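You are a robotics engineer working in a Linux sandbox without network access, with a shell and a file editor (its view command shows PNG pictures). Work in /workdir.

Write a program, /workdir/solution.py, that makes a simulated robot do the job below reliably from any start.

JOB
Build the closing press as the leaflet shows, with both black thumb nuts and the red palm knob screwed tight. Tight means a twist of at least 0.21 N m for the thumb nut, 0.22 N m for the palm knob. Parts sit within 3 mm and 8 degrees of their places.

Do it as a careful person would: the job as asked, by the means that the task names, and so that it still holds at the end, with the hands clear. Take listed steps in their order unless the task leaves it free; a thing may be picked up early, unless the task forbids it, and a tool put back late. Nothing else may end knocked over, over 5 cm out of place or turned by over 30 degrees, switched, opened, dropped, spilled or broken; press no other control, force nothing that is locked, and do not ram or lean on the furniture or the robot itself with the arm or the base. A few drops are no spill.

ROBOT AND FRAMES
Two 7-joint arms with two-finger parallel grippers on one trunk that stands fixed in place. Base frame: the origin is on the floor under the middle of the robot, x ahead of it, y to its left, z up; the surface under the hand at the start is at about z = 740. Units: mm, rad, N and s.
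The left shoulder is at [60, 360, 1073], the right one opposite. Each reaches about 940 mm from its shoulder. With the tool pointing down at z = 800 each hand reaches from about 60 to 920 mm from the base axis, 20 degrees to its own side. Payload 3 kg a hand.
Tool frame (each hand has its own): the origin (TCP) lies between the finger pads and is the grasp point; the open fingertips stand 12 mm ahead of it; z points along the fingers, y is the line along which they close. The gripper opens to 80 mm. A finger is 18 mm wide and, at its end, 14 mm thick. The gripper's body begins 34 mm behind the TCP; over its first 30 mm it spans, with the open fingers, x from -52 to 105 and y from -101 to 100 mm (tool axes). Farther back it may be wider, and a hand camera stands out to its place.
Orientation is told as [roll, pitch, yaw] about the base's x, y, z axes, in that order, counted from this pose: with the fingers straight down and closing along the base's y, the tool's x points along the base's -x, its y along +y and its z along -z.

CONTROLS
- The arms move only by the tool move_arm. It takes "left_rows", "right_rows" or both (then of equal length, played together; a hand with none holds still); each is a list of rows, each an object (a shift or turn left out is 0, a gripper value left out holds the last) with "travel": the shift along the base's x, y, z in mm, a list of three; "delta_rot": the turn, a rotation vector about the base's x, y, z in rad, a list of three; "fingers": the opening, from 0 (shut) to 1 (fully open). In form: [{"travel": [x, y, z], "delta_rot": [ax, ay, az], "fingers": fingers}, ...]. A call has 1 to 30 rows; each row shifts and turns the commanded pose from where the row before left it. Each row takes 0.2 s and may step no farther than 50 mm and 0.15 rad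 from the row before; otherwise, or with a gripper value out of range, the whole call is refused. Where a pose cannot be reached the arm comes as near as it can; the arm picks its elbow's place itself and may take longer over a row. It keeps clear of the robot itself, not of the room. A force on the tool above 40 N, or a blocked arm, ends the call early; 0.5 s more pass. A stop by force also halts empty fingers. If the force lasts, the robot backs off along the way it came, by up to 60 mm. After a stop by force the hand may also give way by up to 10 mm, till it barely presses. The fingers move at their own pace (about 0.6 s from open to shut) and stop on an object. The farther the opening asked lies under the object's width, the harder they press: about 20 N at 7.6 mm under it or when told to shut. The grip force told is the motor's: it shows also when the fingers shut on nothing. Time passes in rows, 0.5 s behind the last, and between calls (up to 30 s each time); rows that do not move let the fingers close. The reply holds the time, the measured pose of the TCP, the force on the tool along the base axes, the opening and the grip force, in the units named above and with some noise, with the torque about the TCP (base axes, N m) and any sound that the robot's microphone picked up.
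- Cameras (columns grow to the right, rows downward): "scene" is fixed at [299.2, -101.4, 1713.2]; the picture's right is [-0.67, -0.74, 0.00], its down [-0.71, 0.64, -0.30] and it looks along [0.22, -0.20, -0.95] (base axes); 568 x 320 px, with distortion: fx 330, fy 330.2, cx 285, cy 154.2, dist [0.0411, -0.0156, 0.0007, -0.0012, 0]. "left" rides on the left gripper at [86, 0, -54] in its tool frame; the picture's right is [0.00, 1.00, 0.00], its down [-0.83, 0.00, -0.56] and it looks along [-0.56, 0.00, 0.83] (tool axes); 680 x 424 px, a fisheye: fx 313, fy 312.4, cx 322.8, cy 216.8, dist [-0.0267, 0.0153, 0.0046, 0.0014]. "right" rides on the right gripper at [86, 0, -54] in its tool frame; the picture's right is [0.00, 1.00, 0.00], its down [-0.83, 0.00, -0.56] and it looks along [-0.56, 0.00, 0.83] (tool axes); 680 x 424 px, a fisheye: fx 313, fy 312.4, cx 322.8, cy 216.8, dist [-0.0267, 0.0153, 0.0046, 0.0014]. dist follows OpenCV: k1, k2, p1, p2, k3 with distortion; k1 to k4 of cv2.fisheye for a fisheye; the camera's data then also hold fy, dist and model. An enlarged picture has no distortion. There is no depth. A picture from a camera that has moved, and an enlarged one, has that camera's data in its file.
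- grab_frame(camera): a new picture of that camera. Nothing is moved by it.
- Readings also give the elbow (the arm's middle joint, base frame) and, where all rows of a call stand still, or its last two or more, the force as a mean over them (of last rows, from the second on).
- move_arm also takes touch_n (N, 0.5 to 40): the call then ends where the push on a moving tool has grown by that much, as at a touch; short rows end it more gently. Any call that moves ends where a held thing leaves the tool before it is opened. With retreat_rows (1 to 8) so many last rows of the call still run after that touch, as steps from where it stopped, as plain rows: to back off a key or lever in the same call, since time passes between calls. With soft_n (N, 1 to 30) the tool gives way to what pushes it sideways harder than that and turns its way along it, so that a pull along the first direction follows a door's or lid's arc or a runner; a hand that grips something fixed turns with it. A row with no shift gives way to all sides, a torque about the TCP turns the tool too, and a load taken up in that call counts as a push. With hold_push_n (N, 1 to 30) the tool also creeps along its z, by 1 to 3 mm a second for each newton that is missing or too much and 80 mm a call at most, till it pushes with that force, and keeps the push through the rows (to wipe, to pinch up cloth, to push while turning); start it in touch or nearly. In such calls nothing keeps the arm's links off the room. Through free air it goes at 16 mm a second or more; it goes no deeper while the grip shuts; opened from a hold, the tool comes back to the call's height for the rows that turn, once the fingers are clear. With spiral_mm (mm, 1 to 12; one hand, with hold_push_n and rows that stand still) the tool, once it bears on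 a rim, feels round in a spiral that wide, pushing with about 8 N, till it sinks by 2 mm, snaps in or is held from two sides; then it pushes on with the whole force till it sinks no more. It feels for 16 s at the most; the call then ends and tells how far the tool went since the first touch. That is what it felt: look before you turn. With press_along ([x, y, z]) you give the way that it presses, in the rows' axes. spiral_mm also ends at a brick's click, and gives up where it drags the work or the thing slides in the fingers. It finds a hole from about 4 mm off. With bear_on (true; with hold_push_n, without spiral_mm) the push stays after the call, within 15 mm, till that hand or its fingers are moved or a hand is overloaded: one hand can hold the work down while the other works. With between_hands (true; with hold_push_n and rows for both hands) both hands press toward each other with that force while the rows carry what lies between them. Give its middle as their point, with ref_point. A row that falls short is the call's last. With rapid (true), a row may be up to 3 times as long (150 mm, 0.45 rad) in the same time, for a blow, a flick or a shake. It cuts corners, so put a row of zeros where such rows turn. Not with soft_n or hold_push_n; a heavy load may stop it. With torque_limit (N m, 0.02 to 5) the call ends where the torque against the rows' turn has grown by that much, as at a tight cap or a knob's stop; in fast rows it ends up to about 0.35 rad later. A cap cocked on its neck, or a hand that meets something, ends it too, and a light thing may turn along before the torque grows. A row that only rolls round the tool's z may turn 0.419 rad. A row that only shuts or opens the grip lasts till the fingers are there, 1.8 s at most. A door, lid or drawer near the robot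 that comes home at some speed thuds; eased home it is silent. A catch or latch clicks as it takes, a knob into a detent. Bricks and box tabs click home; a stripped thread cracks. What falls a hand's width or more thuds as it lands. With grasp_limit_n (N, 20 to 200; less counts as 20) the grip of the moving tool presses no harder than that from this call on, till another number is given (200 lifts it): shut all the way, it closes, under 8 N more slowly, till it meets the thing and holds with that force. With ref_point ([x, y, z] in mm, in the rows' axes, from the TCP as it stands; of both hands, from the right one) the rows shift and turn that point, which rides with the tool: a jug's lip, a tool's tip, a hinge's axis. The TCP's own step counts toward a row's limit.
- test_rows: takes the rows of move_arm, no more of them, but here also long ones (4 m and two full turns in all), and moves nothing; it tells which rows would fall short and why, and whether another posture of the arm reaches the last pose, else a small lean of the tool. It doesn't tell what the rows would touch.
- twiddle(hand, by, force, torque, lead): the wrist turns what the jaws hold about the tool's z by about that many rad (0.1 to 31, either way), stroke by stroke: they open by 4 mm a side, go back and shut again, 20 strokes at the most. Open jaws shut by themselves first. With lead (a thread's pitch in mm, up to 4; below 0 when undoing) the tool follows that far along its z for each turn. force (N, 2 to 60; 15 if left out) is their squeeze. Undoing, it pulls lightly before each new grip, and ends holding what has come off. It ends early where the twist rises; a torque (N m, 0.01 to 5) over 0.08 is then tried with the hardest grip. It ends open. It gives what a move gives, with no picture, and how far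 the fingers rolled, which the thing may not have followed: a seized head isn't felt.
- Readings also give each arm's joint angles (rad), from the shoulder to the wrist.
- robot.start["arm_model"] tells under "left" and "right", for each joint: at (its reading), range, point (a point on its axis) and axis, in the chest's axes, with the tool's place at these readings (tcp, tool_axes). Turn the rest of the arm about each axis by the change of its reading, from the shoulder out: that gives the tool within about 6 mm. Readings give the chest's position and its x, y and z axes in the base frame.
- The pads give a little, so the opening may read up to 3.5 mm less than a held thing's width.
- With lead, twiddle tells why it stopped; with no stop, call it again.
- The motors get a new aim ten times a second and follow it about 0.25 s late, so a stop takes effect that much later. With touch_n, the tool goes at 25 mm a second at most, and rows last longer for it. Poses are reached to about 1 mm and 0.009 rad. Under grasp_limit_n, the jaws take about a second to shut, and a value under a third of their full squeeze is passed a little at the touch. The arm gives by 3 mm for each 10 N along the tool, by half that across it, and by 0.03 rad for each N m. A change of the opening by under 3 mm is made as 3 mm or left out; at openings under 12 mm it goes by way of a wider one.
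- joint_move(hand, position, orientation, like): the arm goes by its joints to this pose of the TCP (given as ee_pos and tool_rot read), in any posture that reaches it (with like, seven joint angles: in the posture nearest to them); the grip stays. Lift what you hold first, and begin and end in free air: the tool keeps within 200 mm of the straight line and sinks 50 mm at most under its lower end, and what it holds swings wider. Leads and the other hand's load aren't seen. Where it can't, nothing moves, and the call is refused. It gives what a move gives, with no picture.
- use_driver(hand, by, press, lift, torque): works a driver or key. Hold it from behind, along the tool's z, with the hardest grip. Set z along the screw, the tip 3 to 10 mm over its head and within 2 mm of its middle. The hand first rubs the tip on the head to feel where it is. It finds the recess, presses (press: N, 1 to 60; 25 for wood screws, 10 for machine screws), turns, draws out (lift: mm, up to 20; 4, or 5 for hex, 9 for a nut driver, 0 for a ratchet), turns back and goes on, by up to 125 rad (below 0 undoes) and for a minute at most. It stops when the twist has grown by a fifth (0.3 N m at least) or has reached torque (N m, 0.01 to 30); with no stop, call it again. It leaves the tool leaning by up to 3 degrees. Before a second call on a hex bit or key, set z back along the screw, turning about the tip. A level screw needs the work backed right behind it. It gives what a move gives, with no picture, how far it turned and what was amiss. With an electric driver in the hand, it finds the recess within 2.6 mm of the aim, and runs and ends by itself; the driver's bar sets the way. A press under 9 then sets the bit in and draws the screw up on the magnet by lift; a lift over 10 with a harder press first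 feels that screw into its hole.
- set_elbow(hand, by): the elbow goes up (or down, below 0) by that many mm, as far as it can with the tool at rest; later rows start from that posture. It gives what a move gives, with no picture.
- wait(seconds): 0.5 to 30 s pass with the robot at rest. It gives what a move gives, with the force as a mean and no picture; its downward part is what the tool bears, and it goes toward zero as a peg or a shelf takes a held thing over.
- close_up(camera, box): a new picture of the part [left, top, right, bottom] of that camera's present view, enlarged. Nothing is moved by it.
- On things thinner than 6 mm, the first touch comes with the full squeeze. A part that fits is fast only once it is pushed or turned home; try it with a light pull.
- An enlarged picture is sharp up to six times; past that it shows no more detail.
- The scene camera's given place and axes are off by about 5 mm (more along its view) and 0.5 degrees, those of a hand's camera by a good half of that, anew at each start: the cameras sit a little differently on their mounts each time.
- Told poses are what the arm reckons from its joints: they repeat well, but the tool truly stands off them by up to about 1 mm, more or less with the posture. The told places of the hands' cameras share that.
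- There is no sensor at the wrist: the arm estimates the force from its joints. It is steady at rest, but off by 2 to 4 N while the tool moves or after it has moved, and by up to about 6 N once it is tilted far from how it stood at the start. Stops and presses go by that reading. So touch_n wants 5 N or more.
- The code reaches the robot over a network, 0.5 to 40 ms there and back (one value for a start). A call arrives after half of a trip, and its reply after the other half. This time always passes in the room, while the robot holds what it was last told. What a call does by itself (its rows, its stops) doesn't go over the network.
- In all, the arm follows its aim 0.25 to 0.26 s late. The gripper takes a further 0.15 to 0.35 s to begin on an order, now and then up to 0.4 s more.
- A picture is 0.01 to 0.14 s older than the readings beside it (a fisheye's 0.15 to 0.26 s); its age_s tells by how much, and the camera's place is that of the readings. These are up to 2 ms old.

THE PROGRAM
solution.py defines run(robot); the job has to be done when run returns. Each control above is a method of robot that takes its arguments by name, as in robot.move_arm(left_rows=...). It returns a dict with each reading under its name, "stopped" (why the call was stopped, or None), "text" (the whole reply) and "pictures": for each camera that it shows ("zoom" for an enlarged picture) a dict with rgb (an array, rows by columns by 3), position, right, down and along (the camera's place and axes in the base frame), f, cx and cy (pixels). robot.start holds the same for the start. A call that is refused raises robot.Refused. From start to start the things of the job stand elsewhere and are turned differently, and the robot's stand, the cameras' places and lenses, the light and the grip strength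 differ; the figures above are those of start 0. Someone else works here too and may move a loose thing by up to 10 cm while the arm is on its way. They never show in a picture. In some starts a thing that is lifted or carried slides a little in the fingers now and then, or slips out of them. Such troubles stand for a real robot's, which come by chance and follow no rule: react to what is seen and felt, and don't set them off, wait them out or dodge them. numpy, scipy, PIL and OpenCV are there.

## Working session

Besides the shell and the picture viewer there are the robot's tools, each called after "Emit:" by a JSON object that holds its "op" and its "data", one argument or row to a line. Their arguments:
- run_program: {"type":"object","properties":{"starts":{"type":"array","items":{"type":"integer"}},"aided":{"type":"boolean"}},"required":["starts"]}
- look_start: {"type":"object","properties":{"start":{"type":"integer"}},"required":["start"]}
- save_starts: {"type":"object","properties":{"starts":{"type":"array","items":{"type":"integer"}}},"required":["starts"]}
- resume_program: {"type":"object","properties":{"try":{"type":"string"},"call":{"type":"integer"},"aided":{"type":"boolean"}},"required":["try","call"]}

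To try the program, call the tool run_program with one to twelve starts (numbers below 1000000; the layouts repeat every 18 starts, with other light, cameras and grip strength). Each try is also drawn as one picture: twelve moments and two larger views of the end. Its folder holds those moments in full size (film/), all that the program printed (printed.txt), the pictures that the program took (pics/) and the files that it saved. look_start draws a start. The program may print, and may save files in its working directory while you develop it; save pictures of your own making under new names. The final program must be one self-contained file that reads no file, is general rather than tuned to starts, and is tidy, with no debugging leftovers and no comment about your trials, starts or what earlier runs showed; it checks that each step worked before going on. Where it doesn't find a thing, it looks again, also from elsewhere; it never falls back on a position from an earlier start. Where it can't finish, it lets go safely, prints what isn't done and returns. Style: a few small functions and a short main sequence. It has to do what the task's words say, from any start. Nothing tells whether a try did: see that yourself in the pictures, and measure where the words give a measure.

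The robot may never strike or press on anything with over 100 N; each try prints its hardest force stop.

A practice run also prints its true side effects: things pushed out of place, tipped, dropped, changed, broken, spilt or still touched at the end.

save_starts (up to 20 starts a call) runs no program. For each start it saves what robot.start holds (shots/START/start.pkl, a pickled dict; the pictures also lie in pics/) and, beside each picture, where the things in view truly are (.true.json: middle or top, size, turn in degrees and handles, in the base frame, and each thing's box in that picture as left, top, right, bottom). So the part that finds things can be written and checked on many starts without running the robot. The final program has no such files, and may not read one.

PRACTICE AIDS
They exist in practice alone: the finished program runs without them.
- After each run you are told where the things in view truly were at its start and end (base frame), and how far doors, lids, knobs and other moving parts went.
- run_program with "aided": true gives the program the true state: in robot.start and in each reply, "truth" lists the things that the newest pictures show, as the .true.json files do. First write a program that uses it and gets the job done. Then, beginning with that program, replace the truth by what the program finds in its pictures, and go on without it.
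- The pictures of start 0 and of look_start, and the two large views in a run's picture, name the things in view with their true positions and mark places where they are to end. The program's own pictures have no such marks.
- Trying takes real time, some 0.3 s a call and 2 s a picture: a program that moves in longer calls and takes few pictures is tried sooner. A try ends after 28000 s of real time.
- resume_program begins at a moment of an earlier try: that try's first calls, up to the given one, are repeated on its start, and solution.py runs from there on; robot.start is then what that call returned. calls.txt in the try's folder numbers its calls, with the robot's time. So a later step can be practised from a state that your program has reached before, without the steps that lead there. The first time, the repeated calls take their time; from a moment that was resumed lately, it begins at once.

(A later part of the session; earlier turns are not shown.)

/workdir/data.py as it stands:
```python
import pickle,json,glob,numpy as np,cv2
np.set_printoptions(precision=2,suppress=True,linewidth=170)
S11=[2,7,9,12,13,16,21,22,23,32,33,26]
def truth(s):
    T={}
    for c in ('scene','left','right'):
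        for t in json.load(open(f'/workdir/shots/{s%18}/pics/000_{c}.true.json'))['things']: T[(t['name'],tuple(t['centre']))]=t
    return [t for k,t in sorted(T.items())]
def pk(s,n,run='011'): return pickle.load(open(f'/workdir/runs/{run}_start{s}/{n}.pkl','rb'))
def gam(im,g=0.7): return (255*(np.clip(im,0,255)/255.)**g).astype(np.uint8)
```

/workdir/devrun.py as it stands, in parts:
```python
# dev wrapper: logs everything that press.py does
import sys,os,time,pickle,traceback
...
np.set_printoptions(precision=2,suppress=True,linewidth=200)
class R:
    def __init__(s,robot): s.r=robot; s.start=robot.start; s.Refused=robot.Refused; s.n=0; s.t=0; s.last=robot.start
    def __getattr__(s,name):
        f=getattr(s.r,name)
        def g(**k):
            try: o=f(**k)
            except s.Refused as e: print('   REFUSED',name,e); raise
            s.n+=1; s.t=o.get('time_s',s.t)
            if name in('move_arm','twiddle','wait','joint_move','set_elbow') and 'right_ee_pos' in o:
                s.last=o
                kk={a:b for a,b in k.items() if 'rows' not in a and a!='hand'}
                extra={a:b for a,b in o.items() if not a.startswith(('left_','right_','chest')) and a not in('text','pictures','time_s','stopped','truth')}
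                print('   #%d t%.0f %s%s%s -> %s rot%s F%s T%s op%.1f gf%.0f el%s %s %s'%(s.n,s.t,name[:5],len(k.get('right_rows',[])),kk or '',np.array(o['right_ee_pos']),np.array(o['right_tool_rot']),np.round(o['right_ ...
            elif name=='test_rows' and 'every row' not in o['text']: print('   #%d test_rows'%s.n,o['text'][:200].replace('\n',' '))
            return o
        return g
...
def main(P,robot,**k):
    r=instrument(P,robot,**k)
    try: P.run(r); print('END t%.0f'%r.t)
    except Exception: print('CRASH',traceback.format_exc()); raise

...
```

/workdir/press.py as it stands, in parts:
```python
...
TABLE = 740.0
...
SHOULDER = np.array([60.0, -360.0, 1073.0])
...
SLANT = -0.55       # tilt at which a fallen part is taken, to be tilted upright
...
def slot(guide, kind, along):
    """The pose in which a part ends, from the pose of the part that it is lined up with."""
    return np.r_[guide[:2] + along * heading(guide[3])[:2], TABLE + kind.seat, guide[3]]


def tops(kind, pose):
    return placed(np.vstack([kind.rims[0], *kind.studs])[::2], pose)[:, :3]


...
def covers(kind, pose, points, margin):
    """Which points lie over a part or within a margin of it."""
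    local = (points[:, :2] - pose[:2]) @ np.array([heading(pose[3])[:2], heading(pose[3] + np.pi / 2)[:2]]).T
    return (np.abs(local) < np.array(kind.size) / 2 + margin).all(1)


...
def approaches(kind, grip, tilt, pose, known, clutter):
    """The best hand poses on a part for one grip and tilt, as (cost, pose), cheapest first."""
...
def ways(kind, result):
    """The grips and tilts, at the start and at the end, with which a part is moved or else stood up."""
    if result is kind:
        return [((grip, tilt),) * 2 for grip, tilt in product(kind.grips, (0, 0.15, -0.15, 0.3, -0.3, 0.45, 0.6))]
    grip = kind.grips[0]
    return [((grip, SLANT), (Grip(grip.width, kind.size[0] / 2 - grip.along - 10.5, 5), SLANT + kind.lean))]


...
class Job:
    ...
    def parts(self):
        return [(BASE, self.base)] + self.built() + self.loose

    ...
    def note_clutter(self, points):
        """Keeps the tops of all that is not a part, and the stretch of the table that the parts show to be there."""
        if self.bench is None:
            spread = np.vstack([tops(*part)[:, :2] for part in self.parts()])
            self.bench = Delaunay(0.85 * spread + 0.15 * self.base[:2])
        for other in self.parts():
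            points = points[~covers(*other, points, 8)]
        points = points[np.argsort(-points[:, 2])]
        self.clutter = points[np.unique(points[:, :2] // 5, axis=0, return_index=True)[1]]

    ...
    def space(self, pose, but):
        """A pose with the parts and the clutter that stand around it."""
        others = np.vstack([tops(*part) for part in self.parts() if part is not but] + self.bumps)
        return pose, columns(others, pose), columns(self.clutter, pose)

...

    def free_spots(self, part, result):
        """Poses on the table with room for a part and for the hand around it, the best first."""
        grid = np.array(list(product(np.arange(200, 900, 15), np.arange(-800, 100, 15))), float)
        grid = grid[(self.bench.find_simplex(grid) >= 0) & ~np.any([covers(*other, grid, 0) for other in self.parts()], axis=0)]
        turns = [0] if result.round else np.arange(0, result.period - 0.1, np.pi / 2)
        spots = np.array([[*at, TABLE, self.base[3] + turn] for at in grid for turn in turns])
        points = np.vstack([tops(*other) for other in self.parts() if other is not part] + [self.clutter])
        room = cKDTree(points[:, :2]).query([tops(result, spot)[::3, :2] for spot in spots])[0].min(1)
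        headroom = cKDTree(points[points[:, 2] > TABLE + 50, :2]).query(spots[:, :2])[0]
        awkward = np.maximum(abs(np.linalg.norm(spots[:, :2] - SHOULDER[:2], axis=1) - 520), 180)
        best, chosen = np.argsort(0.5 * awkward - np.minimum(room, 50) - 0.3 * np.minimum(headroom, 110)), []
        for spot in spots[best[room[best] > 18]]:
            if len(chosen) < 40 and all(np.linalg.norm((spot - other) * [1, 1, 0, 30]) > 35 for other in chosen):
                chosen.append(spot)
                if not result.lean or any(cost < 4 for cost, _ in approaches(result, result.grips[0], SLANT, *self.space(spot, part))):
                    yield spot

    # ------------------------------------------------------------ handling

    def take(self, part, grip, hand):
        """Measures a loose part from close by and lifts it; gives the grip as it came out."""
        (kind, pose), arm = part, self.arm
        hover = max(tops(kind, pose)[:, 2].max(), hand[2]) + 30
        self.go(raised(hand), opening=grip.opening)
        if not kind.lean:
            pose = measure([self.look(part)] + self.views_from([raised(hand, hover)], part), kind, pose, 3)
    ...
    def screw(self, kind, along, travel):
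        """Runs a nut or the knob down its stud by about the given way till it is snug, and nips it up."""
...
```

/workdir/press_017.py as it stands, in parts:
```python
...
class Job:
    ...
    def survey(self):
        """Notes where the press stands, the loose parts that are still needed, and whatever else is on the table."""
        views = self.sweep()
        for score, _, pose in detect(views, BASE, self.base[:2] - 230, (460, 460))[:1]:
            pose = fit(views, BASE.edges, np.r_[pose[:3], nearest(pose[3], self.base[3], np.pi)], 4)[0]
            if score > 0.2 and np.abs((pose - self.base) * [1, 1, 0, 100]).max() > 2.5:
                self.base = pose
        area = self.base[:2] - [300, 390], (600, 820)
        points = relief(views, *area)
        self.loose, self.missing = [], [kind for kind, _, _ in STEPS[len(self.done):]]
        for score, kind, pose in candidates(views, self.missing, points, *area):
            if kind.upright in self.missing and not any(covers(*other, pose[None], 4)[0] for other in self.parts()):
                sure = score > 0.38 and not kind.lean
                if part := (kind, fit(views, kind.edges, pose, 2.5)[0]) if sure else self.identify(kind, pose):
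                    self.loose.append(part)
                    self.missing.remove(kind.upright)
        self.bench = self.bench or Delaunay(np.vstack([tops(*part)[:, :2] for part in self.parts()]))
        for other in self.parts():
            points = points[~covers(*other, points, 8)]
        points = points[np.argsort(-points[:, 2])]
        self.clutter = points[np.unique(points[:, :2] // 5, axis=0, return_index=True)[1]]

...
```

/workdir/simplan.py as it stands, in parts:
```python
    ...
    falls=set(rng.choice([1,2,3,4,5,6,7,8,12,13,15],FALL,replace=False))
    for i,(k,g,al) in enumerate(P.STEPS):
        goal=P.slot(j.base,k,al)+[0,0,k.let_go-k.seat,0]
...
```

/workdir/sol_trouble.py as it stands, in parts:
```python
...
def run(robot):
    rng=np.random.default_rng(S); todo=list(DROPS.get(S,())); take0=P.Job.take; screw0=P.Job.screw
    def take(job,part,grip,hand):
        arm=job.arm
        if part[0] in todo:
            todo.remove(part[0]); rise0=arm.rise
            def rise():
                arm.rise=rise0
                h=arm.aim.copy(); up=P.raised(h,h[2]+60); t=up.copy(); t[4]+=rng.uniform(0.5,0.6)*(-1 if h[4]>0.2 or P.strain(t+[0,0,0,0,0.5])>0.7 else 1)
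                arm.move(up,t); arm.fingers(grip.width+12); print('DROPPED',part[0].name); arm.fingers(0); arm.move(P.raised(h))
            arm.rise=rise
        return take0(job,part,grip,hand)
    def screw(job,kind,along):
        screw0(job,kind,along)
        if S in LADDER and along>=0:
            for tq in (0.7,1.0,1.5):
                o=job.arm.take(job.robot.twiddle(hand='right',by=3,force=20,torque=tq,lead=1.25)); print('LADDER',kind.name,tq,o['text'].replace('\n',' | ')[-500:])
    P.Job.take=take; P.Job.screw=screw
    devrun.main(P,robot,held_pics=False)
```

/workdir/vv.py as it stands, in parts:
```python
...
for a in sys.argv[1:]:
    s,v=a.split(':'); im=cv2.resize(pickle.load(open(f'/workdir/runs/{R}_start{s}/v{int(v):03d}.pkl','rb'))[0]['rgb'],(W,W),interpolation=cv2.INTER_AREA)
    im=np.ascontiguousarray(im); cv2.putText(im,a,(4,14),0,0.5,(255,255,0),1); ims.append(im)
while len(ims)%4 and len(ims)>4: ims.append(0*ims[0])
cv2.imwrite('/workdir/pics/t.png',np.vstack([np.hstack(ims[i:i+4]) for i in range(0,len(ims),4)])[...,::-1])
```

```bash
cd /workdir && cat > /tmp/dbg.py <<'E'
import sys; sys.path.insert(0,'/workdir')
from ev import *
src=open('/workdir/simplan.py').read().split("    for i,(k,g,al) in enumerate")[0]
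sys.argv=['x','2']; exec(src)
print('base',j.base)
blk=[p for p in j.loose if p[0] is P.BLOCK][0]; print('block',blk[1]); print('bar',[p[1] for p in j.loose if p[0] is P.BAR])
goal=P.slot(j.base,P.BLOCK,0)
here,there=j.space(blk[1],blk),j.space(goal,blk)
for (grip,tilt),last in P.ways(P.BLOCK,P.BLOCK):
    a=P.approaches(P.BLOCK,grip,tilt,*here); b=P.approaches(P.BLOCK,*last,*there)
    if a or b: print(grip.along,tilt,[(round(c,1),round(h[3],1)) for c,h in a],[(round(c,1),round(h[3],1)) for c,h in b])
im=np.zeros((420,360,3),np.uint8); o=j.base[:2]-[330,400]
f=lambda q:tuple(((q[:2]-o)/2).astype(int).tolist())
for q in j.clutter: cv2.circle(im,f(q),1,(0,int((q[2]-740)*1.8),255),-1)
for p in j.parts():
    for q in P.tops(*p): cv2.circle(im,f(q),0,(255,255,255),-1)
for a,b in j.bench.convex_hull: cv2.line(im,f(j.bench.points[a]),f(j.bench.points[b]),(0,255,0))
for i,sp in zip(range(8),j.free_spots(blk,P.BLOCK)): print(sp); cv2.putText(im,str(i),f(sp),0,0.35,(255,255,0))
cv2.imwrite('/workdir/pics/t.png',cv2.resize(im,None,fx=1.5,fy=1.5))
E
python /tmp/dbg.py
```

```text
base [ 418.   -299.    740.     -1.75]
block [ 264.   -266.    740.     -1.62]
bar [array([ 351.  , -547.  ,  740.  ,   -2.53])]
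0 0.45 [(np.float64(4.9), np.float64(1.5))] []
0 0.6 [(np.float64(1.4), np.float64(1.5))] []
-32 0.15 [] [(np.float64(0.8), np.float64(1.4)), (np.float64(2.4), np.float64(-1.7))]
-32 0.45 [] [(np.float64(1.1), np.float64(1.4)), (np.float64(4.1), np.float64(-1.7))]
-32 0.6 [(np.float64(9.0), np.float64(1.5))] []
32 0.3 [(np.float64(6.1), np.float64(1.5))] []
[ 380.   -470.    740.     -0.17]
```

View /workdir/pics/t.png

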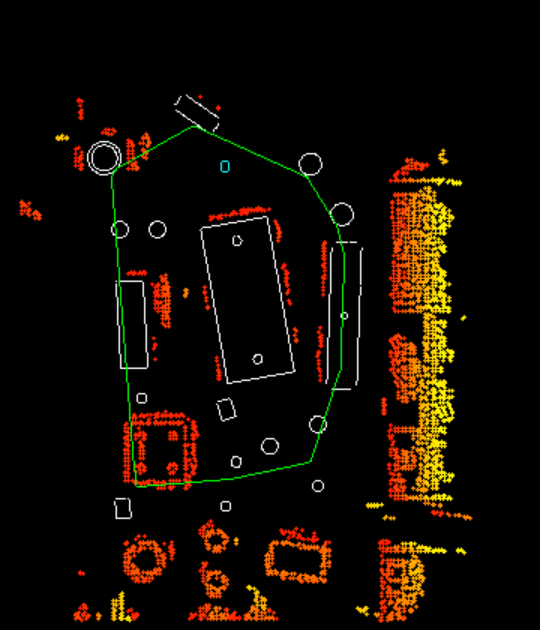

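```bash
cd /workdir && python - <<'E'
s=open('press.py').read()
def rep(a,b):
    global s
    assert s.count(a)==1,(s.count(a),a)
    s=s.replace(a,b)
rep('''        if self.bench is None:
            spread = np.vstack([tops(*part)[:, :2] for part in self.parts()])
            self.bench = Delaunay(0.85 * spread + 0.15 * self.base[:2])
''','''        self.bench = self.bench or Delaunay(np.vstack([tops(*part)[:, :2] for part in self.parts()]))
''')
a=s.index('    def free_spots'); b=s.index('    # ------------------------------------------------------------ handling')
s=s[:a]+'''    def on_bench(self, places, margin):
        """Which places lie amid where the parts stood, and so on the table, with a share of the way out to spare."""
        return self.bench.find_simplex(places[:, :2] + margin * (places[:, :2] - self.base[:2])) >= 0

    def free_spots(self, part, result):
        """Poses on the table with room for a part and for the hand around it, the best first."""
        grid = np.array(list(product(np.arange(200, 900, 15), np.arange(-800, 100, 15))), float)
        grid = grid[self.on_bench(grid, 0.04) & ~np.any([covers(*other, grid, 0) for other in self.parts()], axis=0)]
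        turns = [0] if result.round else np.arange(0, result.period - 0.1, np.pi / 2)
        spots = np.array([[*at, TABLE, self.base[3] + turn] for at in grid for turn in turns])
        points = np.vstack([tops(*other) for other in self.parts() if other is not part] + [self.clutter])
        room = cKDTree(points[:, :2]).query([tops(result, spot)[::3, :2] for spot in spots])[0].min(1)
        headroom = cKDTree(points[points[:, 2] > TABLE + 50, :2]).query(spots[:, :2])[0]
        awkward = np.maximum(abs(np.linalg.norm(spots[:, :2] - SHOULDER[:2], axis=1) - 520), 180)
        merit = np.minimum(room, 50) + 0.3 * np.minimum(headroom, 110) + 25 * self.on_bench(spots, 0.18) - 0.5 * awkward
        best, chosen = np.argsort(-merit), []
        for spot in spots[best[room[best] > 18]]:
            if len(chosen) < 40 and all(np.linalg.norm((spot - other) * [1, 1, 0, 30]) > 35 for other in chosen):
                chosen.append(spot)
                after = approaches(result, result.grips[0], SLANT, *self.space(spot, part)) if result.lean else [[0]]
                if after and after[0][0] < 4:
                    yield spot

'''+s[b:]
open('press.py','w').write(s)
E
export OMP_NUM_THREADS=1; (python simplan.py 0 2 4 8 > /tmp/a.txt 2>&1 & python simplan.py 10 16 > /tmp/b.txt 2>&1; wait); cat /tmp/a.txt /tmp/b.txt | sed -E 's/ room [0-9/]+//g; s/ str 0.0\/0.0//g'; export FALL=3; (python simplan.py 18 19 20 21 22 23 24 25 26 > /tmp/a.txt 2>&1 & python simplan.py 27 28 29 30 31 32 33 34 35 > /tmp/b.txt 2>&1; wait); cat /tmp/a.txt /tmp/b.txt | grep -E "FAIL|Error" | sed -E 's/[a-z]+ g[0-9] t[-0-9.]+ room [0-9/]+ str [0-9./]+;? ?//g; s/ to t[-0-9.]+ str[0-9.]+;//g; s/fallen /f./g'
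```

```text
0 13s nest g0 t0.45; MOVE lock nest t0.00 str0.0; to t0.00 str0.0
2 18s MOVE die block t0.30 str1.1; to t0.30 str0.0; MOVE die block t0.00 str0.2; to t0.00 str0.0; nest g0 t0.00 str 0.0/0.7; spring g0 t0.45; spring g0 t0.60 str 0.1/0.0; plate g1 t0.00; knob g0 t0.45 str 0.5/0.0
4 12s MOVE lock nest t0.00 str0.0; to t0.00 str0.0
8 13s MOVE lock nest t0.00 str0.0; to t0.00 str0.0; plate g1 t0.00
10 15s block g1 t0.45; pin g0 t0.30; nest g0 t0.45 str 0.6/0.0; MOVE lock nest t-0.30 str0.5; to t-0.30 str0.0; plate g3 t0.00; punch g0 t0.45
16 14s MOVE lock nest t-0.30 str0.9; to t-0.30 str0.0; plate g4 t0.00
```

```bash
cd /workdir && python - <<'E'
s=open('devrun.py').read()
s=s.replace("""        def g(**k):
            try: o=f(**k)""","""        def g(**k):
            if time.time()-T0>4200: raise TimeoutError('dev real-time guard')
            try: o=f(**k)""")
s=s.replace("class R:","T0=time.time()\nclass R:")
s=s.replace("except Exception: print('CRASH',traceback.format_exc()); raise","except TimeoutError: print('CRASH timeout')\n    except Exception: print('CRASH',traceback.format_exc()); raise")
open('devrun.py','w').write(s)
s=open('sol_trouble.py').read()
a=s.index('DROPS='); b=s.index('def run')
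s=s[:a]+"DROPS={122:(P.SPRING,P.KNOB),123:(P.NEST,),126:(P.NEST,P.PUNCH),138:(P.PIN,P.COLLAR)}\n"+s[b:]
a=s.index('    def screw(job'); b=s.index('    devrun.main')
s=s[:a]+"    P.Job.take=take\n"+s[b:]
open('sol_trouble.py','w').write(s)
E
cp sol_trouble.py solution.py; python -m pyflakes press.py 2>/dev/null; python -c "import press"
```

```text
(no output)
```

Emit:
{"op": "run_program", "data": {
  "starts": [122,123,126,138,60,109,128,130,132,136]
}}

```text
start 122: the program ran to its end; ended at 1547 s after 812 calls; force stops 1, the hardest at 40 N; side effects: press palm on the floor; picture: runs/018_start122/film.png
truly, at the start (base frame, mm): press base middle [544.0, -341.0, 796.0], turned -88.0 degrees; die block middle [381.0, -369.0, 748.0], turned -89.0 degrees; ram plate middle [656.0, -208.0, 762.0], turned -81.0 degrees; keeper bar middle [496.0, -554.0, 745.0], turned -66.0 degrees; lock nest middle [388.0, -267.0, 753.0], turned 179.0 degrees; locating pin middle [536.0, -140.0, 759.0], turned -32.0 degrees; punch middle [594.0, -127.0, 762.0], turned -39.0 degrees; stop collar middle [582.0, -514.0, 754.0], turned -46.0 degrees; return spring middle [702.0, -447.0, 758.0], turned 16.0 degrees; lock nest middle [430.0, -416.0, 753.0], turned 172.0 degrees; locating pin middle [521.0, -490.0, 759.0], turned -57.0 degrees; punch middle [430.0, -233.0, 762.0], turned 50.0 degrees; stop collar middle [369.0, -23.0, 754.0], turned 11.0 degrees; return spring middle [425.0, -533.0, 758.0], turned -170.0 degrees; thumb nut middle [654.0, -357.0, 748.0], turned -35.0 degrees; thumb nut middle [751.0, -602.0, 748.0], turned -4.0 degrees
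truly, at the end (base frame, mm): press base middle [544.0, -342.0, 796.0], turned -89.0 degrees; die block middle [544.0, -342.0, 768.0], turned 91.0 degrees; ram plate middle [544.0, -341.0, 846.0], turned -89.0 degrees; keeper bar middle [544.0, -341.0, 851.0], turned -89.0 degrees; lock nest middle [544.0, -324.0, 773.0], turned -89.0 degrees; locating pin middle [545.0, -387.0, 769.0], turned 1.0 degrees; punch middle [545.0, -360.0, 824.0], turned -4.0 degrees; stop collar middle [546.0, -422.0, 774.0], turned -47.0 degrees; return spring middle [547.0, -421.0, 806.0], turned 24.0 degrees; lock nest middle [545.0, -361.0, 773.0], turned -89.0 degrees; locating pin middle [543.0, -297.0, 769.0], turned -178.0 degrees; punch middle [544.0, -323.0, 824.0], turned 93.0 degrees; stop collar middle [542.0, -262.0, 774.0], turned 11.0 degrees; thumb nut middle [542.0, -262.0, 844.0], turned -167.0 degrees; thumb nut middle [546.0, -422.0, 844.0], turned -32.0 degrees; palm knob middle [-576.0, 52.0, 19.0], turned 145.0 degrees

start 123: the program ran to its end; ended at 1893 s after 830 calls; force stops 0; side effects: none; picture: runs/018_start123/film.png
truly, at the start (base frame, mm): press base middle [595.0, -340.0, 796.0], turned -90.0 degrees; die block middle [463.0, -338.0, 748.0], turned -3.0 degrees; ram plate middle [696.0, -371.0, 762.0], turned -78.0 degrees; keeper bar middle [514.0, -494.0, 745.0], turned 34.0 degrees; lock nest middle [548.0, -73.0, 753.0], turned 158.0 degrees; locating pin middle [646.0, -167.0, 759.0], turned -91.0 degrees; punch middle [511.0, -279.0, 762.0], turned 129.0 degrees; stop collar middle [636.0, -127.0, 754.0], turned 72.0 degrees; return spring middle [796.0, -341.0, 758.0], turned 65.0 degrees; lock nest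 middle [461.0, -227.0, 753.0], turned 129.0 degrees; locating pin middle [578.0, -196.0, 759.0], turned -46.0 degrees; punch middle [417.0, -236.0, 762.0], turned 100.0 degrees; stop collar middle [691.0, -108.0, 754.0], turned 24.0 degrees; return spring middle [503.0, -618.0, 758.0], turned -14.0 degrees; thumb nut middle [586.0, -511.0, 748.0], turned 113.0 degrees; thumb nut middle [731.0, -563.0, 748.0], turned -25.0 degrees
truly, at the end (base frame, mm): press base middle [591.0, -359.0, 796.0], turned -91.0 degrees; die block middle [591.0, -359.0, 768.0], turned 89.0 degrees; ram plate middle [591.0, -359.0, 846.0], turned -91.0 degrees; keeper bar middle [591.0, -360.0, 851.0], turned 89.0 degrees; lock nest middle [591.0, -341.0, 773.0], turned 89.0 degrees; locating pin middle [592.0, -314.0, 769.0], turned 108.0 degrees; punch middle [591.0, -341.0, 824.0], turned -102.0 degrees; stop collar middle [592.0, -280.0, 774.0], turned 87.0 degrees; return spring middle [592.0, -280.0, 806.0], turned 89.0 degrees; lock nest middle [590.0, -377.0, 773.0], turned -91.0 degrees; locating pin middle [591.0, -404.0, 769.0], turned -7.0 degrees; punch middle [591.0, -377.0, 824.0], turned 160.0 degrees; stop collar middle [590.0, -439.0, 774.0], turned 23.0 degrees; return spring middle [590.0, -439.0, 806.0], turned -13.0 degrees; thumb nut middle [592.0, -279.0, 844.0], turned 55.0 degrees; thumb nut middle [590.0, -439.0, 844.0], turned -52.0 degrees

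start 126: the program ran to its end; ended at 1759 s after 782 calls; force stops 0; side effects: none; picture: runs/018_start126/film.png
truly, at the start (base frame, mm): press base middle [545.0, -340.0, 796.0], turned -90.0 degrees; die block middle [428.0, -335.0, 748.0], turned -89.0 degrees; ram plate middle [675.0, -393.0, 762.0], turned 68.0 degrees; keeper bar middle [453.0, -503.0, 745.0], turned 58.0 degrees; lock nest middle [607.0, -119.0, 753.0], turned -95.0 degrees; locating pin middle [363.0, -259.0, 759.0], turned 102.0 degrees; punch middle [432.0, -240.0, 762.0], turned -140.0 degrees; stop collar middle [448.0, -55.0, 754.0], turned -39.0 degrees; return spring middle [673.0, -556.0, 758.0], turned 37.0 degrees; lock nest middle [376.0, -212.0, 753.0], turned 76.0 degrees; locating pin middle [377.0, -468.0, 759.0], turned -27.0 degrees; punch middle [644.0, -128.0, 762.0], turned 6.0 degrees; stop collar middle [703.0, -220.0, 754.0], turned -42.0 degrees; return spring middle [368.0, -535.0, 758.0], turned 134.0 degrees; thumb nut middle [552.0, -491.0, 748.0], turned -154.0 degrees; thumb nut middle [592.0, -573.0, 748.0], turned 82.0 degrees
truly, at the end (base frame, mm): press base middle [544.0, -340.0, 796.0], turned -90.0 degrees; die block middle [544.0, -340.0, 768.0], turned -90.0 degrees; ram plate middle [544.0, -341.0, 846.0], turned 90.0 degrees; keeper bar middle [544.0, -341.0, 851.0], turned 90.0 degrees; lock nest middle [544.0, -358.0, 773.0], turned 90.0 degrees; locating pin middle [544.0, -295.0, 769.0], turned -62.0 degrees; punch middle [544.0, -359.0, 824.0], turned 3.0 degrees; stop collar middle [544.0, -260.0, 774.0], turned -82.0 degrees; return spring middle [544.0, -260.0, 806.0], turned 3.0 degrees; lock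 nest middle [545.0, -322.0, 773.0], turned -90.0 degrees; locating pin middle [545.0, -386.0, 769.0], turned -1.0 degrees; punch middle [543.0, -323.0, 824.0], turned -23.0 degrees; stop collar middle [544.0, -421.0, 774.0], turned -24.0 degrees; return spring middle [543.0, -420.0, 806.0], turned 109.0 degrees; thumb nut middle [543.0, -260.0, 844.0], turned -154.0 degrees; thumb nut middle [544.0, -420.0, 844.0], turned 63.0 degrees

start 138: the program ran to its end; ended at 1379 s after 574 calls; force stops 0; side effects: none; picture: runs/018_start138/film.png
truly, at the start (base frame, mm): press base middle [595.0, -390.0, 796.0], turned -90.0 degrees; die block middle [406.0, -185.0, 748.0], turned 87.0 degrees; ram plate middle [723.0, -516.0, 762.0], turned -120.0 degrees; keeper bar middle [484.0, -500.0, 745.0], turned -78.0 degrees; lock nest middle [774.0, -190.0, 753.0], turned 23.0 degrees; locating pin middle [658.0, -218.0, 759.0], turned 65.0 degrees; punch middle [592.0, -241.0, 762.0], turned -125.0 degrees; stop collar middle [657.0, -109.0, 754.0], turned 14.0 degrees; return spring middle [833.0, -665.0, 758.0], turned 139.0 degrees; lock nest middle [674.0, -170.0, 753.0], turned 49.0 degrees; locating pin middle [716.0, -165.0, 759.0], turned -59.0 degrees; punch middle [505.0, -380.0, 762.0], turned -100.0 degrees; stop collar middle [739.0, -281.0, 754.0], turned 174.0 degrees; return spring middle [614.0, -586.0, 758.0], turned -7.0 degrees; thumb nut middle [673.0, -348.0, 748.0], turned -12.0 degrees; thumb nut middle [750.0, -366.0, 748.0], turned 108.0 degrees
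truly, at the end (base frame, mm): press base middle [594.0, -390.0, 796.0], turned -90.0 degrees; die block middle [595.0, -390.0, 768.0], turned 89.0 degrees; ram plate middle [595.0, -390.0, 846.0], turned -90.0 degrees; keeper bar middle [595.0, -391.0, 851.0], turned -90.0 degrees; lock nest middle [595.0, -371.0, 773.0], turned -90.0 degrees; locating pin middle [595.0, -345.0, 769.0], turned 33.0 degrees; punch middle [595.0, -372.0, 824.0], turned -100.0 degrees; stop collar middle [595.0, -310.0, 774.0], turned -38.0 degrees; return spring middle [595.0, -311.0, 806.0], turned -152.0 degrees; lock nest middle [595.0, -407.0, 773.0], turned 89.0 degrees; locating pin middle [594.0, -434.0, 769.0], turned 34.0 degrees; punch middle [595.0, -409.0, 824.0], turned -32.0 degrees; stop collar middle [594.0, -470.0, 774.0], turned 173.0 degrees; return spring middle [595.0, -469.0, 806.0], turned -7.0 degrees; thumb nut middle [595.0, -310.0, 844.0], turned -155.0 degrees; thumb nut middle [594.0, -470.0, 844.0], turned -33.0 degrees

start 60: the program ran to its end; ended at 1235 s after 524 calls; force stops 0; side effects: none; picture: runs/018_start60/film.png
truly, at the start (base frame, mm): press base middle [495.0, -290.0, 796.0], turned -90.0 degrees; die block middle [367.0, -232.0, 748.0], turned 40.0 degrees; ram plate middle [620.0, -344.0, 762.0], turned -86.0 degrees; keeper bar middle [360.0, -383.0, 745.0], turned -7.0 degrees; lock nest middle [500.0, -66.0, 753.0], turned 111.0 degrees; locating pin middle [546.0, -42.0, 759.0], turned 155.0 degrees; punch middle [574.0, -163.0, 762.0], turned -138.0 degrees; stop collar middle [670.0, -54.0, 754.0], turned -33.0 degrees; return spring middle [471.0, -530.0, 758.0], turned 69.0 degrees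; lock nest middle [558.0, -106.0, 753.0], turned 131.0 degrees; locating pin middle [486.0, -154.0, 759.0], turned 48.0 degrees; punch middle [325.0, -151.0, 762.0], turned -85.0 degrees; stop collar middle [641.0, -152.0, 754.0], turned 169.0 degrees; return spring middle [517.0, -549.0, 758.0], turned 163.0 degrees; thumb nut middle [515.0, -434.0, 748.0], turned 120.0 degrees; thumb nut middle [528.0, -497.0, 748.0], turned 136.0 degrees
truly, at the end (base frame, mm): press base middle [494.0, -290.0, 796.0], turned -90.0 degrees; die block middle [494.0, -291.0, 768.0], turned 90.0 degrees; ram plate middle [494.0, -290.0, 846.0], turned -90.0 degrees; keeper bar middle [495.0, -290.0, 851.0], turned -91.0 degrees; lock nest middle [494.0, -308.0, 773.0], turned 90.0 degrees; locating pin middle [495.0, -335.0, 769.0], turned 180.0 degrees; punch middle [495.0, -272.0, 824.0], turned -130.0 degrees; stop collar middle [495.0, -370.0, 774.0], turned -47.0 degrees; return spring middle [495.0, -369.0, 806.0], turned 95.0 degrees; lock nest middle [494.0, -273.0, 773.0], turned -90.0 degrees; locating pin middle [495.0, -246.0, 769.0], turned -98.0 degrees; punch middle [494.0, -308.0, 824.0], turned -51.0 degrees; stop collar middle [494.0, -210.0, 774.0], turned -166.0 degrees; return spring middle [494.0, -211.0, 806.0], turned 162.0 degrees; thumb nut middle [494.0, -210.0, 844.0], turned 140.0 degrees; thumb nut middle [494.0, -370.0, 844.0], turned 114.0 degrees

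start 109: the program ran to its end; ended at 1110 s after 436 calls; force stops 0; side effects: none; picture: runs/018_start109/film.png
truly, at the start (base frame, mm): press base middle [495.0, -390.0, 796.0], turned -90.0 degrees; die block middle [375.0, -435.0, 748.0], turned 4.0 degrees; ram plate middle [639.0, -410.0, 762.0], turned -92.0 degrees; keeper bar middle [408.0, -575.0, 745.0], turned -85.0 degrees; lock nest middle [358.0, -342.0, 753.0], turned -179.0 degrees; locating pin middle [400.0, -326.0, 759.0], turned -9.0 degrees; punch middle [331.0, -101.0, 762.0], turned -9.0 degrees; stop collar middle [616.0, -214.0, 754.0], turned 10.0 degrees; return spring middle [507.0, -641.0, 758.0], turned 3.0 degrees; lock nest middle [479.0, -168.0, 753.0], turned 63.0 degrees; locating pin middle [413.0, -106.0, 759.0], turned 37.0 degrees; punch middle [396.0, -290.0, 762.0], turned -67.0 degrees; stop collar middle [504.0, -556.0, 754.0], turned 87.0 degrees; return spring middle [724.0, -578.0, 758.0], turned 68.0 degrees; thumb nut middle [328.0, -295.0, 748.0], turned 155.0 degrees; thumb nut middle [576.0, -543.0, 748.0], turned 57.0 degrees
truly, at the end (base frame, mm): press base middle [494.0, -390.0, 796.0], turned -90.0 degrees; die block middle [495.0, -389.0, 768.0], turned 90.0 degrees; ram plate middle [494.0, -390.0, 846.0], turned -90.0 degrees; keeper bar middle [494.0, -390.0, 851.0], turned -90.0 degrees; lock nest middle [495.0, -371.0, 773.0], turned -90.0 degrees; locating pin middle [494.0, -344.0, 769.0], turned -146.0 degrees; punch middle [493.0, -371.0, 824.0], turned 68.0 degrees; stop collar middle [494.0, -310.0, 774.0], turned 11.0 degrees; return spring middle [494.0, -309.0, 806.0], turned 3.0 degrees; lock nest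 middle [494.0, -407.0, 773.0], turned 90.0 degrees; locating pin middle [494.0, -434.0, 769.0], turned 46.0 degrees; punch middle [494.0, -407.0, 824.0], turned -7.0 degrees; stop collar middle [494.0, -470.0, 774.0], turned 87.0 degrees; return spring middle [495.0, -469.0, 806.0], turned 68.0 degrees; thumb nut middle [494.0, -310.0, 844.0], turned 22.0 degrees; thumb nut middle [494.0, -470.0, 844.0], turned 67.0 degrees

start 128: the program ran to its end; ended at 1628 s after 743 calls; force stops 1, the hardest at 40 N; side effects: none; picture: runs/018_start128/film.png
truly, at the start (base frame, mm): press base middle [418.0, -299.0, 796.0], turned -100.0 degrees; die block middle [264.0, -266.0, 748.0], turned -93.0 degrees; ram plate middle [547.0, -278.0, 762.0], turned -88.0 degrees; keeper bar middle [351.0, -547.0, 745.0], turned -145.0 degrees; lock nest middle [390.0, -153.0, 753.0], turned -107.0 degrees; locating pin middle [403.0, -83.0, 759.0], turned 29.0 degrees; punch middle [389.0, -24.0, 762.0], turned 18.0 degrees; stop collar middle [448.0, -104.0, 754.0], turned 100.0 degrees; return spring middle [248.0, -393.0, 758.0], turned 154.0 degrees; lock nest middle [252.0, -21.0, 753.0], turned -96.0 degrees; locating pin middle [277.0, -168.0, 759.0], turned 169.0 degrees; punch middle [512.0, -51.0, 762.0], turned -60.0 degrees; stop collar middle [512.0, -133.0, 754.0], turned -165.0 degrees; return spring middle [298.0, -393.0, 758.0], turned -29.0 degrees; thumb nut middle [502.0, -480.0, 748.0], turned 36.0 degrees; thumb nut middle [544.0, -413.0, 748.0], turned -15.0 degrees
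truly, at the end (base frame, mm): press base middle [417.0, -299.0, 796.0], turned -100.0 degrees; die block middle [418.0, -298.0, 768.0], turned 80.0 degrees; ram plate middle [417.0, -299.0, 846.0], turned -99.0 degrees; keeper bar middle [418.0, -299.0, 851.0], turned -99.0 degrees; lock nest middle [414.0, -317.0, 773.0], turned -100.0 degrees; locating pin middle [410.0, -343.0, 769.0], turned 63.0 degrees; punch middle [421.0, -281.0, 824.0], turned 33.0 degrees; stop collar middle [403.0, -378.0, 774.0], turned 97.0 degrees; return spring middle [431.0, -219.0, 806.0], turned -154.0 degrees; lock nest middle [421.0, -280.0, 773.0], turned 80.0 degrees; locating pin middle [425.0, -254.0, 769.0], turned 41.0 degrees; punch middle [415.0, -316.0, 824.0], turned -35.0 degrees; stop collar middle [430.0, -220.0, 774.0], turned -148.0 degrees; return spring middle [404.0, -377.0, 806.0], turned 5.0 degrees; thumb nut middle [403.0, -378.0, 844.0], turned 13.0 degrees; thumb nut middle [431.0, -220.0, 844.0], turned 36.0 degrees

start 130: the program ran to its end; ended at 1387 s after 591 calls; force stops 1, the hardest at 40 N; side effects: none; picture: runs/018_start130/film.png
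truly, at the start (base frame, mm): press base middle [495.0, -290.0, 796.0], turned -90.0 degrees; die block middle [353.0, -302.0, 748.0], turned -92.0 degrees; ram plate middle [621.0, -296.0, 762.0], turned -89.0 degrees; keeper bar middle [480.0, -452.0, 745.0], turned -134.0 degrees; lock nest middle [302.0, -52.0, 753.0], turned 56.0 degrees; locating pin middle [538.0, -136.0, 759.0], turned 173.0 degrees; punch middle [370.0, -178.0, 762.0], turned -21.0 degrees; stop collar middle [618.0, -125.0, 754.0], turned 30.0 degrees; return spring middle [490.0, -529.0, 758.0], turned 95.0 degrees; lock nest middle [665.0, -295.0, 753.0], turned 90.0 degrees; locating pin middle [328.0, -134.0, 759.0], turned -154.0 degrees; punch middle [394.0, -397.0, 762.0], turned 56.0 degrees; stop collar middle [571.0, -285.0, 754.0], turned 178.0 degrees; return spring middle [418.0, -522.0, 758.0], turned 105.0 degrees; thumb nut middle [384.0, -462.0, 748.0], turned 42.0 degrees; thumb nut middle [631.0, -538.0, 748.0], turned -168.0 degrees
truly, at the end (base frame, mm): press base middle [494.0, -290.0, 796.0], turned -90.0 degrees; die block middle [495.0, -290.0, 768.0], turned -90.0 degrees; ram plate middle [495.0, -291.0, 846.0], turned -90.0 degrees; keeper bar middle [495.0, -290.0, 851.0], turned -90.0 degrees; lock nest middle [495.0, -308.0, 773.0], turned 90.0 degrees; locating pin middle [494.0, -245.0, 769.0], turned 60.0 degrees; punch middle [494.0, -272.0, 824.0], turned 65.0 degrees; stop collar middle [494.0, -370.0, 774.0], turned 22.0 degrees; return spring middle [494.0, -370.0, 806.0], turned 95.0 degrees; lock nest middle [494.0, -272.0, 773.0], turned -90.0 degrees; locating pin middle [495.0, -335.0, 769.0], turned -129.0 degrees; punch middle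 [494.0, -308.0, 824.0], turned 92.0 degrees; stop collar middle [494.0, -211.0, 774.0], turned -147.0 degrees; return spring middle [495.0, -210.0, 806.0], turned 127.0 degrees; thumb nut middle [494.0, -210.0, 844.0], turned -47.0 degrees; thumb nut middle [494.0, -370.0, 844.0], turned 178.0 degrees

start 132: the program ran to its end; ended at 1260 s after 522 calls; force stops 0; side effects: none; picture: runs/018_start132/film.png
truly, at the start (base frame, mm): press base middle [495.0, -290.0, 796.0], turned -90.0 degrees; die block middle [367.0, -232.0, 748.0], turned 40.0 degrees; ram plate middle [620.0, -344.0, 762.0], turned -86.0 degrees; keeper bar middle [360.0, -383.0, 745.0], turned -7.0 degrees; lock nest middle [500.0, -66.0, 753.0], turned 111.0 degrees; locating pin middle [546.0, -42.0, 759.0], turned 155.0 degrees; punch middle [574.0, -163.0, 762.0], turned -138.0 degrees; stop collar middle [670.0, -54.0, 754.0], turned -33.0 degrees; return spring middle [470.0, -530.0, 758.0], turned 69.0 degrees; lock nest middle [558.0, -106.0, 753.0], turned 131.0 degrees; locating pin middle [486.0, -154.0, 759.0], turned 48.0 degrees; punch middle [325.0, -151.0, 762.0], turned -85.0 degrees; stop collar middle [641.0, -152.0, 754.0], turned 169.0 degrees; return spring middle [517.0, -549.0, 758.0], turned 163.0 degrees; thumb nut middle [515.0, -434.0, 748.0], turned 120.0 degrees; thumb nut middle [528.0, -497.0, 748.0], turned 136.0 degrees
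truly, at the end (base frame, mm): press base middle [494.0, -290.0, 796.0], turned -90.0 degrees; die block middle [493.0, -290.0, 768.0], turned 90.0 degrees; ram plate middle [493.0, -290.0, 846.0], turned -90.0 degrees; keeper bar middle [493.0, -290.0, 851.0], turned 90.0 degrees; lock nest middle [493.0, -308.0, 773.0], turned 90.0 degrees; locating pin middle [493.0, -335.0, 769.0], turned 180.0 degrees; punch middle [493.0, -272.0, 824.0], turned -130.0 degrees; stop collar middle [494.0, -370.0, 774.0], turned -42.0 degrees; return spring middle [493.0, -210.0, 806.0], turned 70.0 degrees; lock nest middle [493.0, -271.0, 773.0], turned -90.0 degrees; locating pin middle [494.0, -245.0, 769.0], turned -98.0 degrees; punch middle [492.0, -308.0, 824.0], turned -50.0 degrees; stop collar middle [494.0, -210.0, 774.0], turned -166.0 degrees; return spring middle [494.0, -369.0, 806.0], turned 163.0 degrees; thumb nut middle [494.0, -210.0, 844.0], turned 130.0 degrees; thumb nut middle [494.0, -370.0, 844.0], turned 99.0 degrees

start 136: the program ran to its end; ended at 1155 s after 453 calls; force stops 0; side effects: none; picture: runs/018_start136/film.png
truly, at the start (base frame, mm): press base middle [471.0, -328.0, 796.0], turned -87.0 degrees; die block middle [315.0, -284.0, 748.0], turned 30.0 degrees; ram plate middle [570.0, -390.0, 762.0], turned -87.0 degrees; keeper bar middle [347.0, -621.0, 745.0], turned 125.0 degrees; lock nest middle [265.0, -192.0, 753.0], turned -63.0 degrees; locating pin middle [337.0, -381.0, 759.0], turned -11.0 degrees; punch middle [428.0, -128.0, 762.0], turned -60.0 degrees; stop collar middle [537.0, -117.0, 754.0], turned 34.0 degrees; return spring middle [483.0, -159.0, 758.0], turned -47.0 degrees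; lock nest middle [296.0, -494.0, 753.0], turned 176.0 degrees; locating pin middle [600.0, -226.0, 759.0], turned 61.0 degrees; punch middle [285.0, -455.0, 762.0], turned 25.0 degrees; stop collar middle [587.0, -61.0, 754.0], turned 74.0 degrees; return spring middle [382.0, -402.0, 758.0], turned 2.0 degrees; thumb nut middle [522.0, -613.0, 748.0], turned -69.0 degrees; thumb nut middle [441.0, -488.0, 748.0], turned 74.0 degrees
truly, at the end (base frame, mm): press base middle [469.0, -328.0, 796.0], turned -87.0 degrees; die block middle [469.0, -327.0, 768.0], turned 93.0 degrees; ram plate middle [469.0, -327.0, 846.0], turned -87.0 degrees; keeper bar middle [470.0, -327.0, 851.0], turned 93.0 degrees; lock nest middle [470.0, -345.0, 773.0], turned -87.0 degrees; locating pin middle [467.0, -282.0, 769.0], turned -62.0 degrees; punch middle [470.0, -344.0, 824.0], turned -25.0 degrees; stop collar middle [473.0, -407.0, 774.0], turned 34.0 degrees; return spring middle [465.0, -247.0, 806.0], turned -46.0 degrees; lock nest middle [468.0, -309.0, 773.0], turned 93.0 degrees; locating pin middle [472.0, -372.0, 769.0], turned 96.0 degrees; punch middle [468.0, -309.0, 824.0], turned -179.0 degrees; stop collar middle [464.0, -247.0, 774.0], turned 31.0 degrees; return spring middle [473.0, -406.0, 806.0], turned 2.0 degrees; thumb nut middle [473.0, -407.0, 844.0], turned -88.0 degrees; thumb nut middle [464.0, -248.0, 844.0], turned 34.0 degrees
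```

```bash
cd /workdir && cp press.py press_018.py && for s in 122 123 126 138 60 109 128 130 132 136; do echo "== $s"; grep -E "^(Looking|Stopped|DROPPED|CRASH|The press)" runs/018_start$s/log.txt | cut -c1-125 | sed 's/Looking again: //' | uniq -c | head -12; done; grep -h "torque_limit" runs/018_*/log.txt | sed -E "s/ +/ /g; s/.*-> \[[^]]*\] rot\[[^]]*\] F/F/; s/ el\[[^]]*\]//; s/\{.(right j|stops so).*//; s/: the torque against.*//" | cut -c1-100
```

```text
== 122
      1 DROPPED return spring
      1 the return spring is not in the fingers.
      1 DROPPED palm knob
      1 the palm knob is not in the fingers.
      7 the palm knob did not get snug.
      1 Stopped: the palm knob could not be built in. Not done: palm knob.
== 123
      1 the die block is no longer where it was.
      1 the locating pin is not at its place.
      1 DROPPED lock nest
      1 the lock nest is not in the fingers.
      1 the arm was stopped: stopped in row 10 (right hand): the held thing left the tool; the commanded pose is now t
      1 the stop collar is not in the fingers.
      1 the thumb nut did not go in.
      1 The press is built, with both thumb nuts and the palm knob tight.
== 126
      1 the die block is not in the fingers.
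      1 DROPPED lock nest
      1 the lock nest is not in the fingers.
      1 the fingers did not get round the lock nest.
      1 the lock nest is no longer where it was.
      1 the fingers did not get round the lock nest.
      1 DROPPED punch
      1 the punch is not in the fingers.
      1 The press is built, with both thumb nuts and the palm knob tight.
== 138
      1 DROPPED locating pin
      1 the locating pin is not in the fingers.
      1 DROPPED stop collar
      1 the stop collar is not in the fingers.
      1 The press is built, with both thumb nuts and the palm knob tight.
== 60
      1 the lock nest is no longer where it was.
      1 the keeper bar is not in the fingers.
      1 The press is built, with both thumb nuts and the palm knob tight.
== 109
      1 The press is built, with both thumb nuts and the palm knob tight.
== 128
      1 the die block is no longer where it was.
      3 no die block was found.
      1 the base is no longer where it was.
      1 the ram plate is no longer where it was.
      1 The press is built, with both thumb nuts and the palm knob tight.
== 130
      1 the lock nest is not in the fingers.
      1 the ram plate is not in the fingers.
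      1 the palm knob is no longer where it was.
      1 The press is built, with both thumb nuts and the palm knob tight.
== 132
      1 the return spring is no longer where it was.
      1 the ram plate is not in the fingers.
      1 The press is built, with both thumb nuts and the palm knob tight.
== 136
      1 The press is built, with both thumb nuts and the palm knob tight.
F[ 0. -1. 1.] T[ 0.08 -0.02 0. ] op27.8 gf23 stopped in row 4 (right hand): the torque grew by the a
F[ 2. -1. 1.] T[ 0.16 0.17 -0.31] op27.4 gf18 stopped in row 12 (right hand): the torque grew by the
F[-0. 0. 1.] T[-0.04 -0.03 -0.34] op43.0 gf22 stopped in row 3 (right hand): the torque grew by the 
F[1. 0. 0.] T[ 0.11 0.3 -0.19] op27.0 gf37 stopped in row 9 (right hand): the torque grew by the amo
F[-4. -0. 4.] T[ 0.05 -0.02 -0.31] op27.2 gf30 stopped in row 18 (right hand): the torque grew by th
F[ 2. 3. -1.] T[-0.33 -0.21 0.05] op28.9 gf44 stopped in row 5 (right hand): the torque grew by the 
F[-1. 2. -1.] T[ 0.08 -0.55 0.34] op28.9 gf44 stopped in row 4 (right hand): the torque grew by the 
F[0. 0. 1.] T[-0.07 0.14 0.12] op42.8 gf44 stopped in row 3 (right hand): the torque grew by the amo
F[3. 0. 0.] T[ 0.07 -0.1 -0.28] op27.4 gf26 stopped in row 7 (right hand): the torque grew by the am
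F[-2. -2. 4.] T[ 0.43 0.14 -0.22] op27.6 gf21 stopped in row 12 (right hand): the torque grew by the
F[ 1. -0. 0.] T[-0.09 -0.05 -0.29] op43.0 gf26 stopped in row 3 (right hand): the torque grew by the
F[ 0. -1. -0.] T[ 0.04 -0.1 0.19] op29.4 gf20 
F[-0. -2. 2.] T[ 0.04 -0.28 -0.09] op27.3 gf20 stopped in row 12 (right hand): the torque grew by th
F[-1. -1. 0.] T[ 0.1 -0.3 -0.17] op43.0 gf20 stopped in row 3 (right hand): the torque grew by the a
F[1. 2. 3.] T[-0.1 0.46 -0.24] op27.3 gf29 stopped in row 20 (right hand): the torque grew by the am
F[3. 0. 2.] T[ 0.09 0.17 -0.45] op27.3 gf35 stopped in row 8 (right hand): the torque grew by the am
F[ 0. -0. 1.] T[ 0.14 0.14 -0.35] op42.7 gf35 stopped in row 3 (right hand): the torque grew by the 
F[-3. -2. 5.] T[ 0.53 -0.08 -0.34] op27.2 gf28 stopped in row 14 (right hand): the torque grew by th
F[-3. -3. 2.] T[ 0.55 -0.42 -0.17] op27.2 gf25 stopped in row 9 (right hand): the torque grew by the
F[-1. -2. 2.] T[ 0.39 -0.12 -0.38] op42.9 gf28 stopped in row 5 (right hand): the torque grew by the
F[-1. 1. -0.] T[-0.11 -0.32 -0.04] op27.0 gf35 stopped in row 15 (right hand): the torque grew by th
F[ 2. -0. -0.] T[0.46 0.09 0.11] op27.3 gf35 stopped in row 10 (right hand): the torque grew by the 
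F[1. 2. 1.] T[-0.05 0.06 -0.06] op42.5 gf35 stopped in row 4 (right hand): the torque grew by the am
F[0. 1. 4.] T[-0.03 0.34 0.01] op27.3 gf18 stopped in row 8 (right hand): the torque grew by the amo
F[ 2. 2. -0.] T[-0.16 -0.18 -0.2 ] op27.3 gf21 stopped in row 10 (right hand): the torque grew by th
F[2. 0. 1.] T[-0.08 0.16 0.06] op43.0 gf21 stopped in row 3 (right hand): the torque grew by the amo
F[1. 1. 0.] T[-0.07 -0.12 -0.21] op27.4 gf23 stopped in row 7 (right hand): the torque grew by the a
F[-1. 0. 0.] T[ 0.01 -0.16 -0.1 ] op27.4 gf23 stopped in row 4 (right hand): the torque grew by the 
F[1. 1. 0.] T[-0.04 0.36 -0.35] op42.9 gf23 stopped in row 3 (right hand): the torque grew by the am
```

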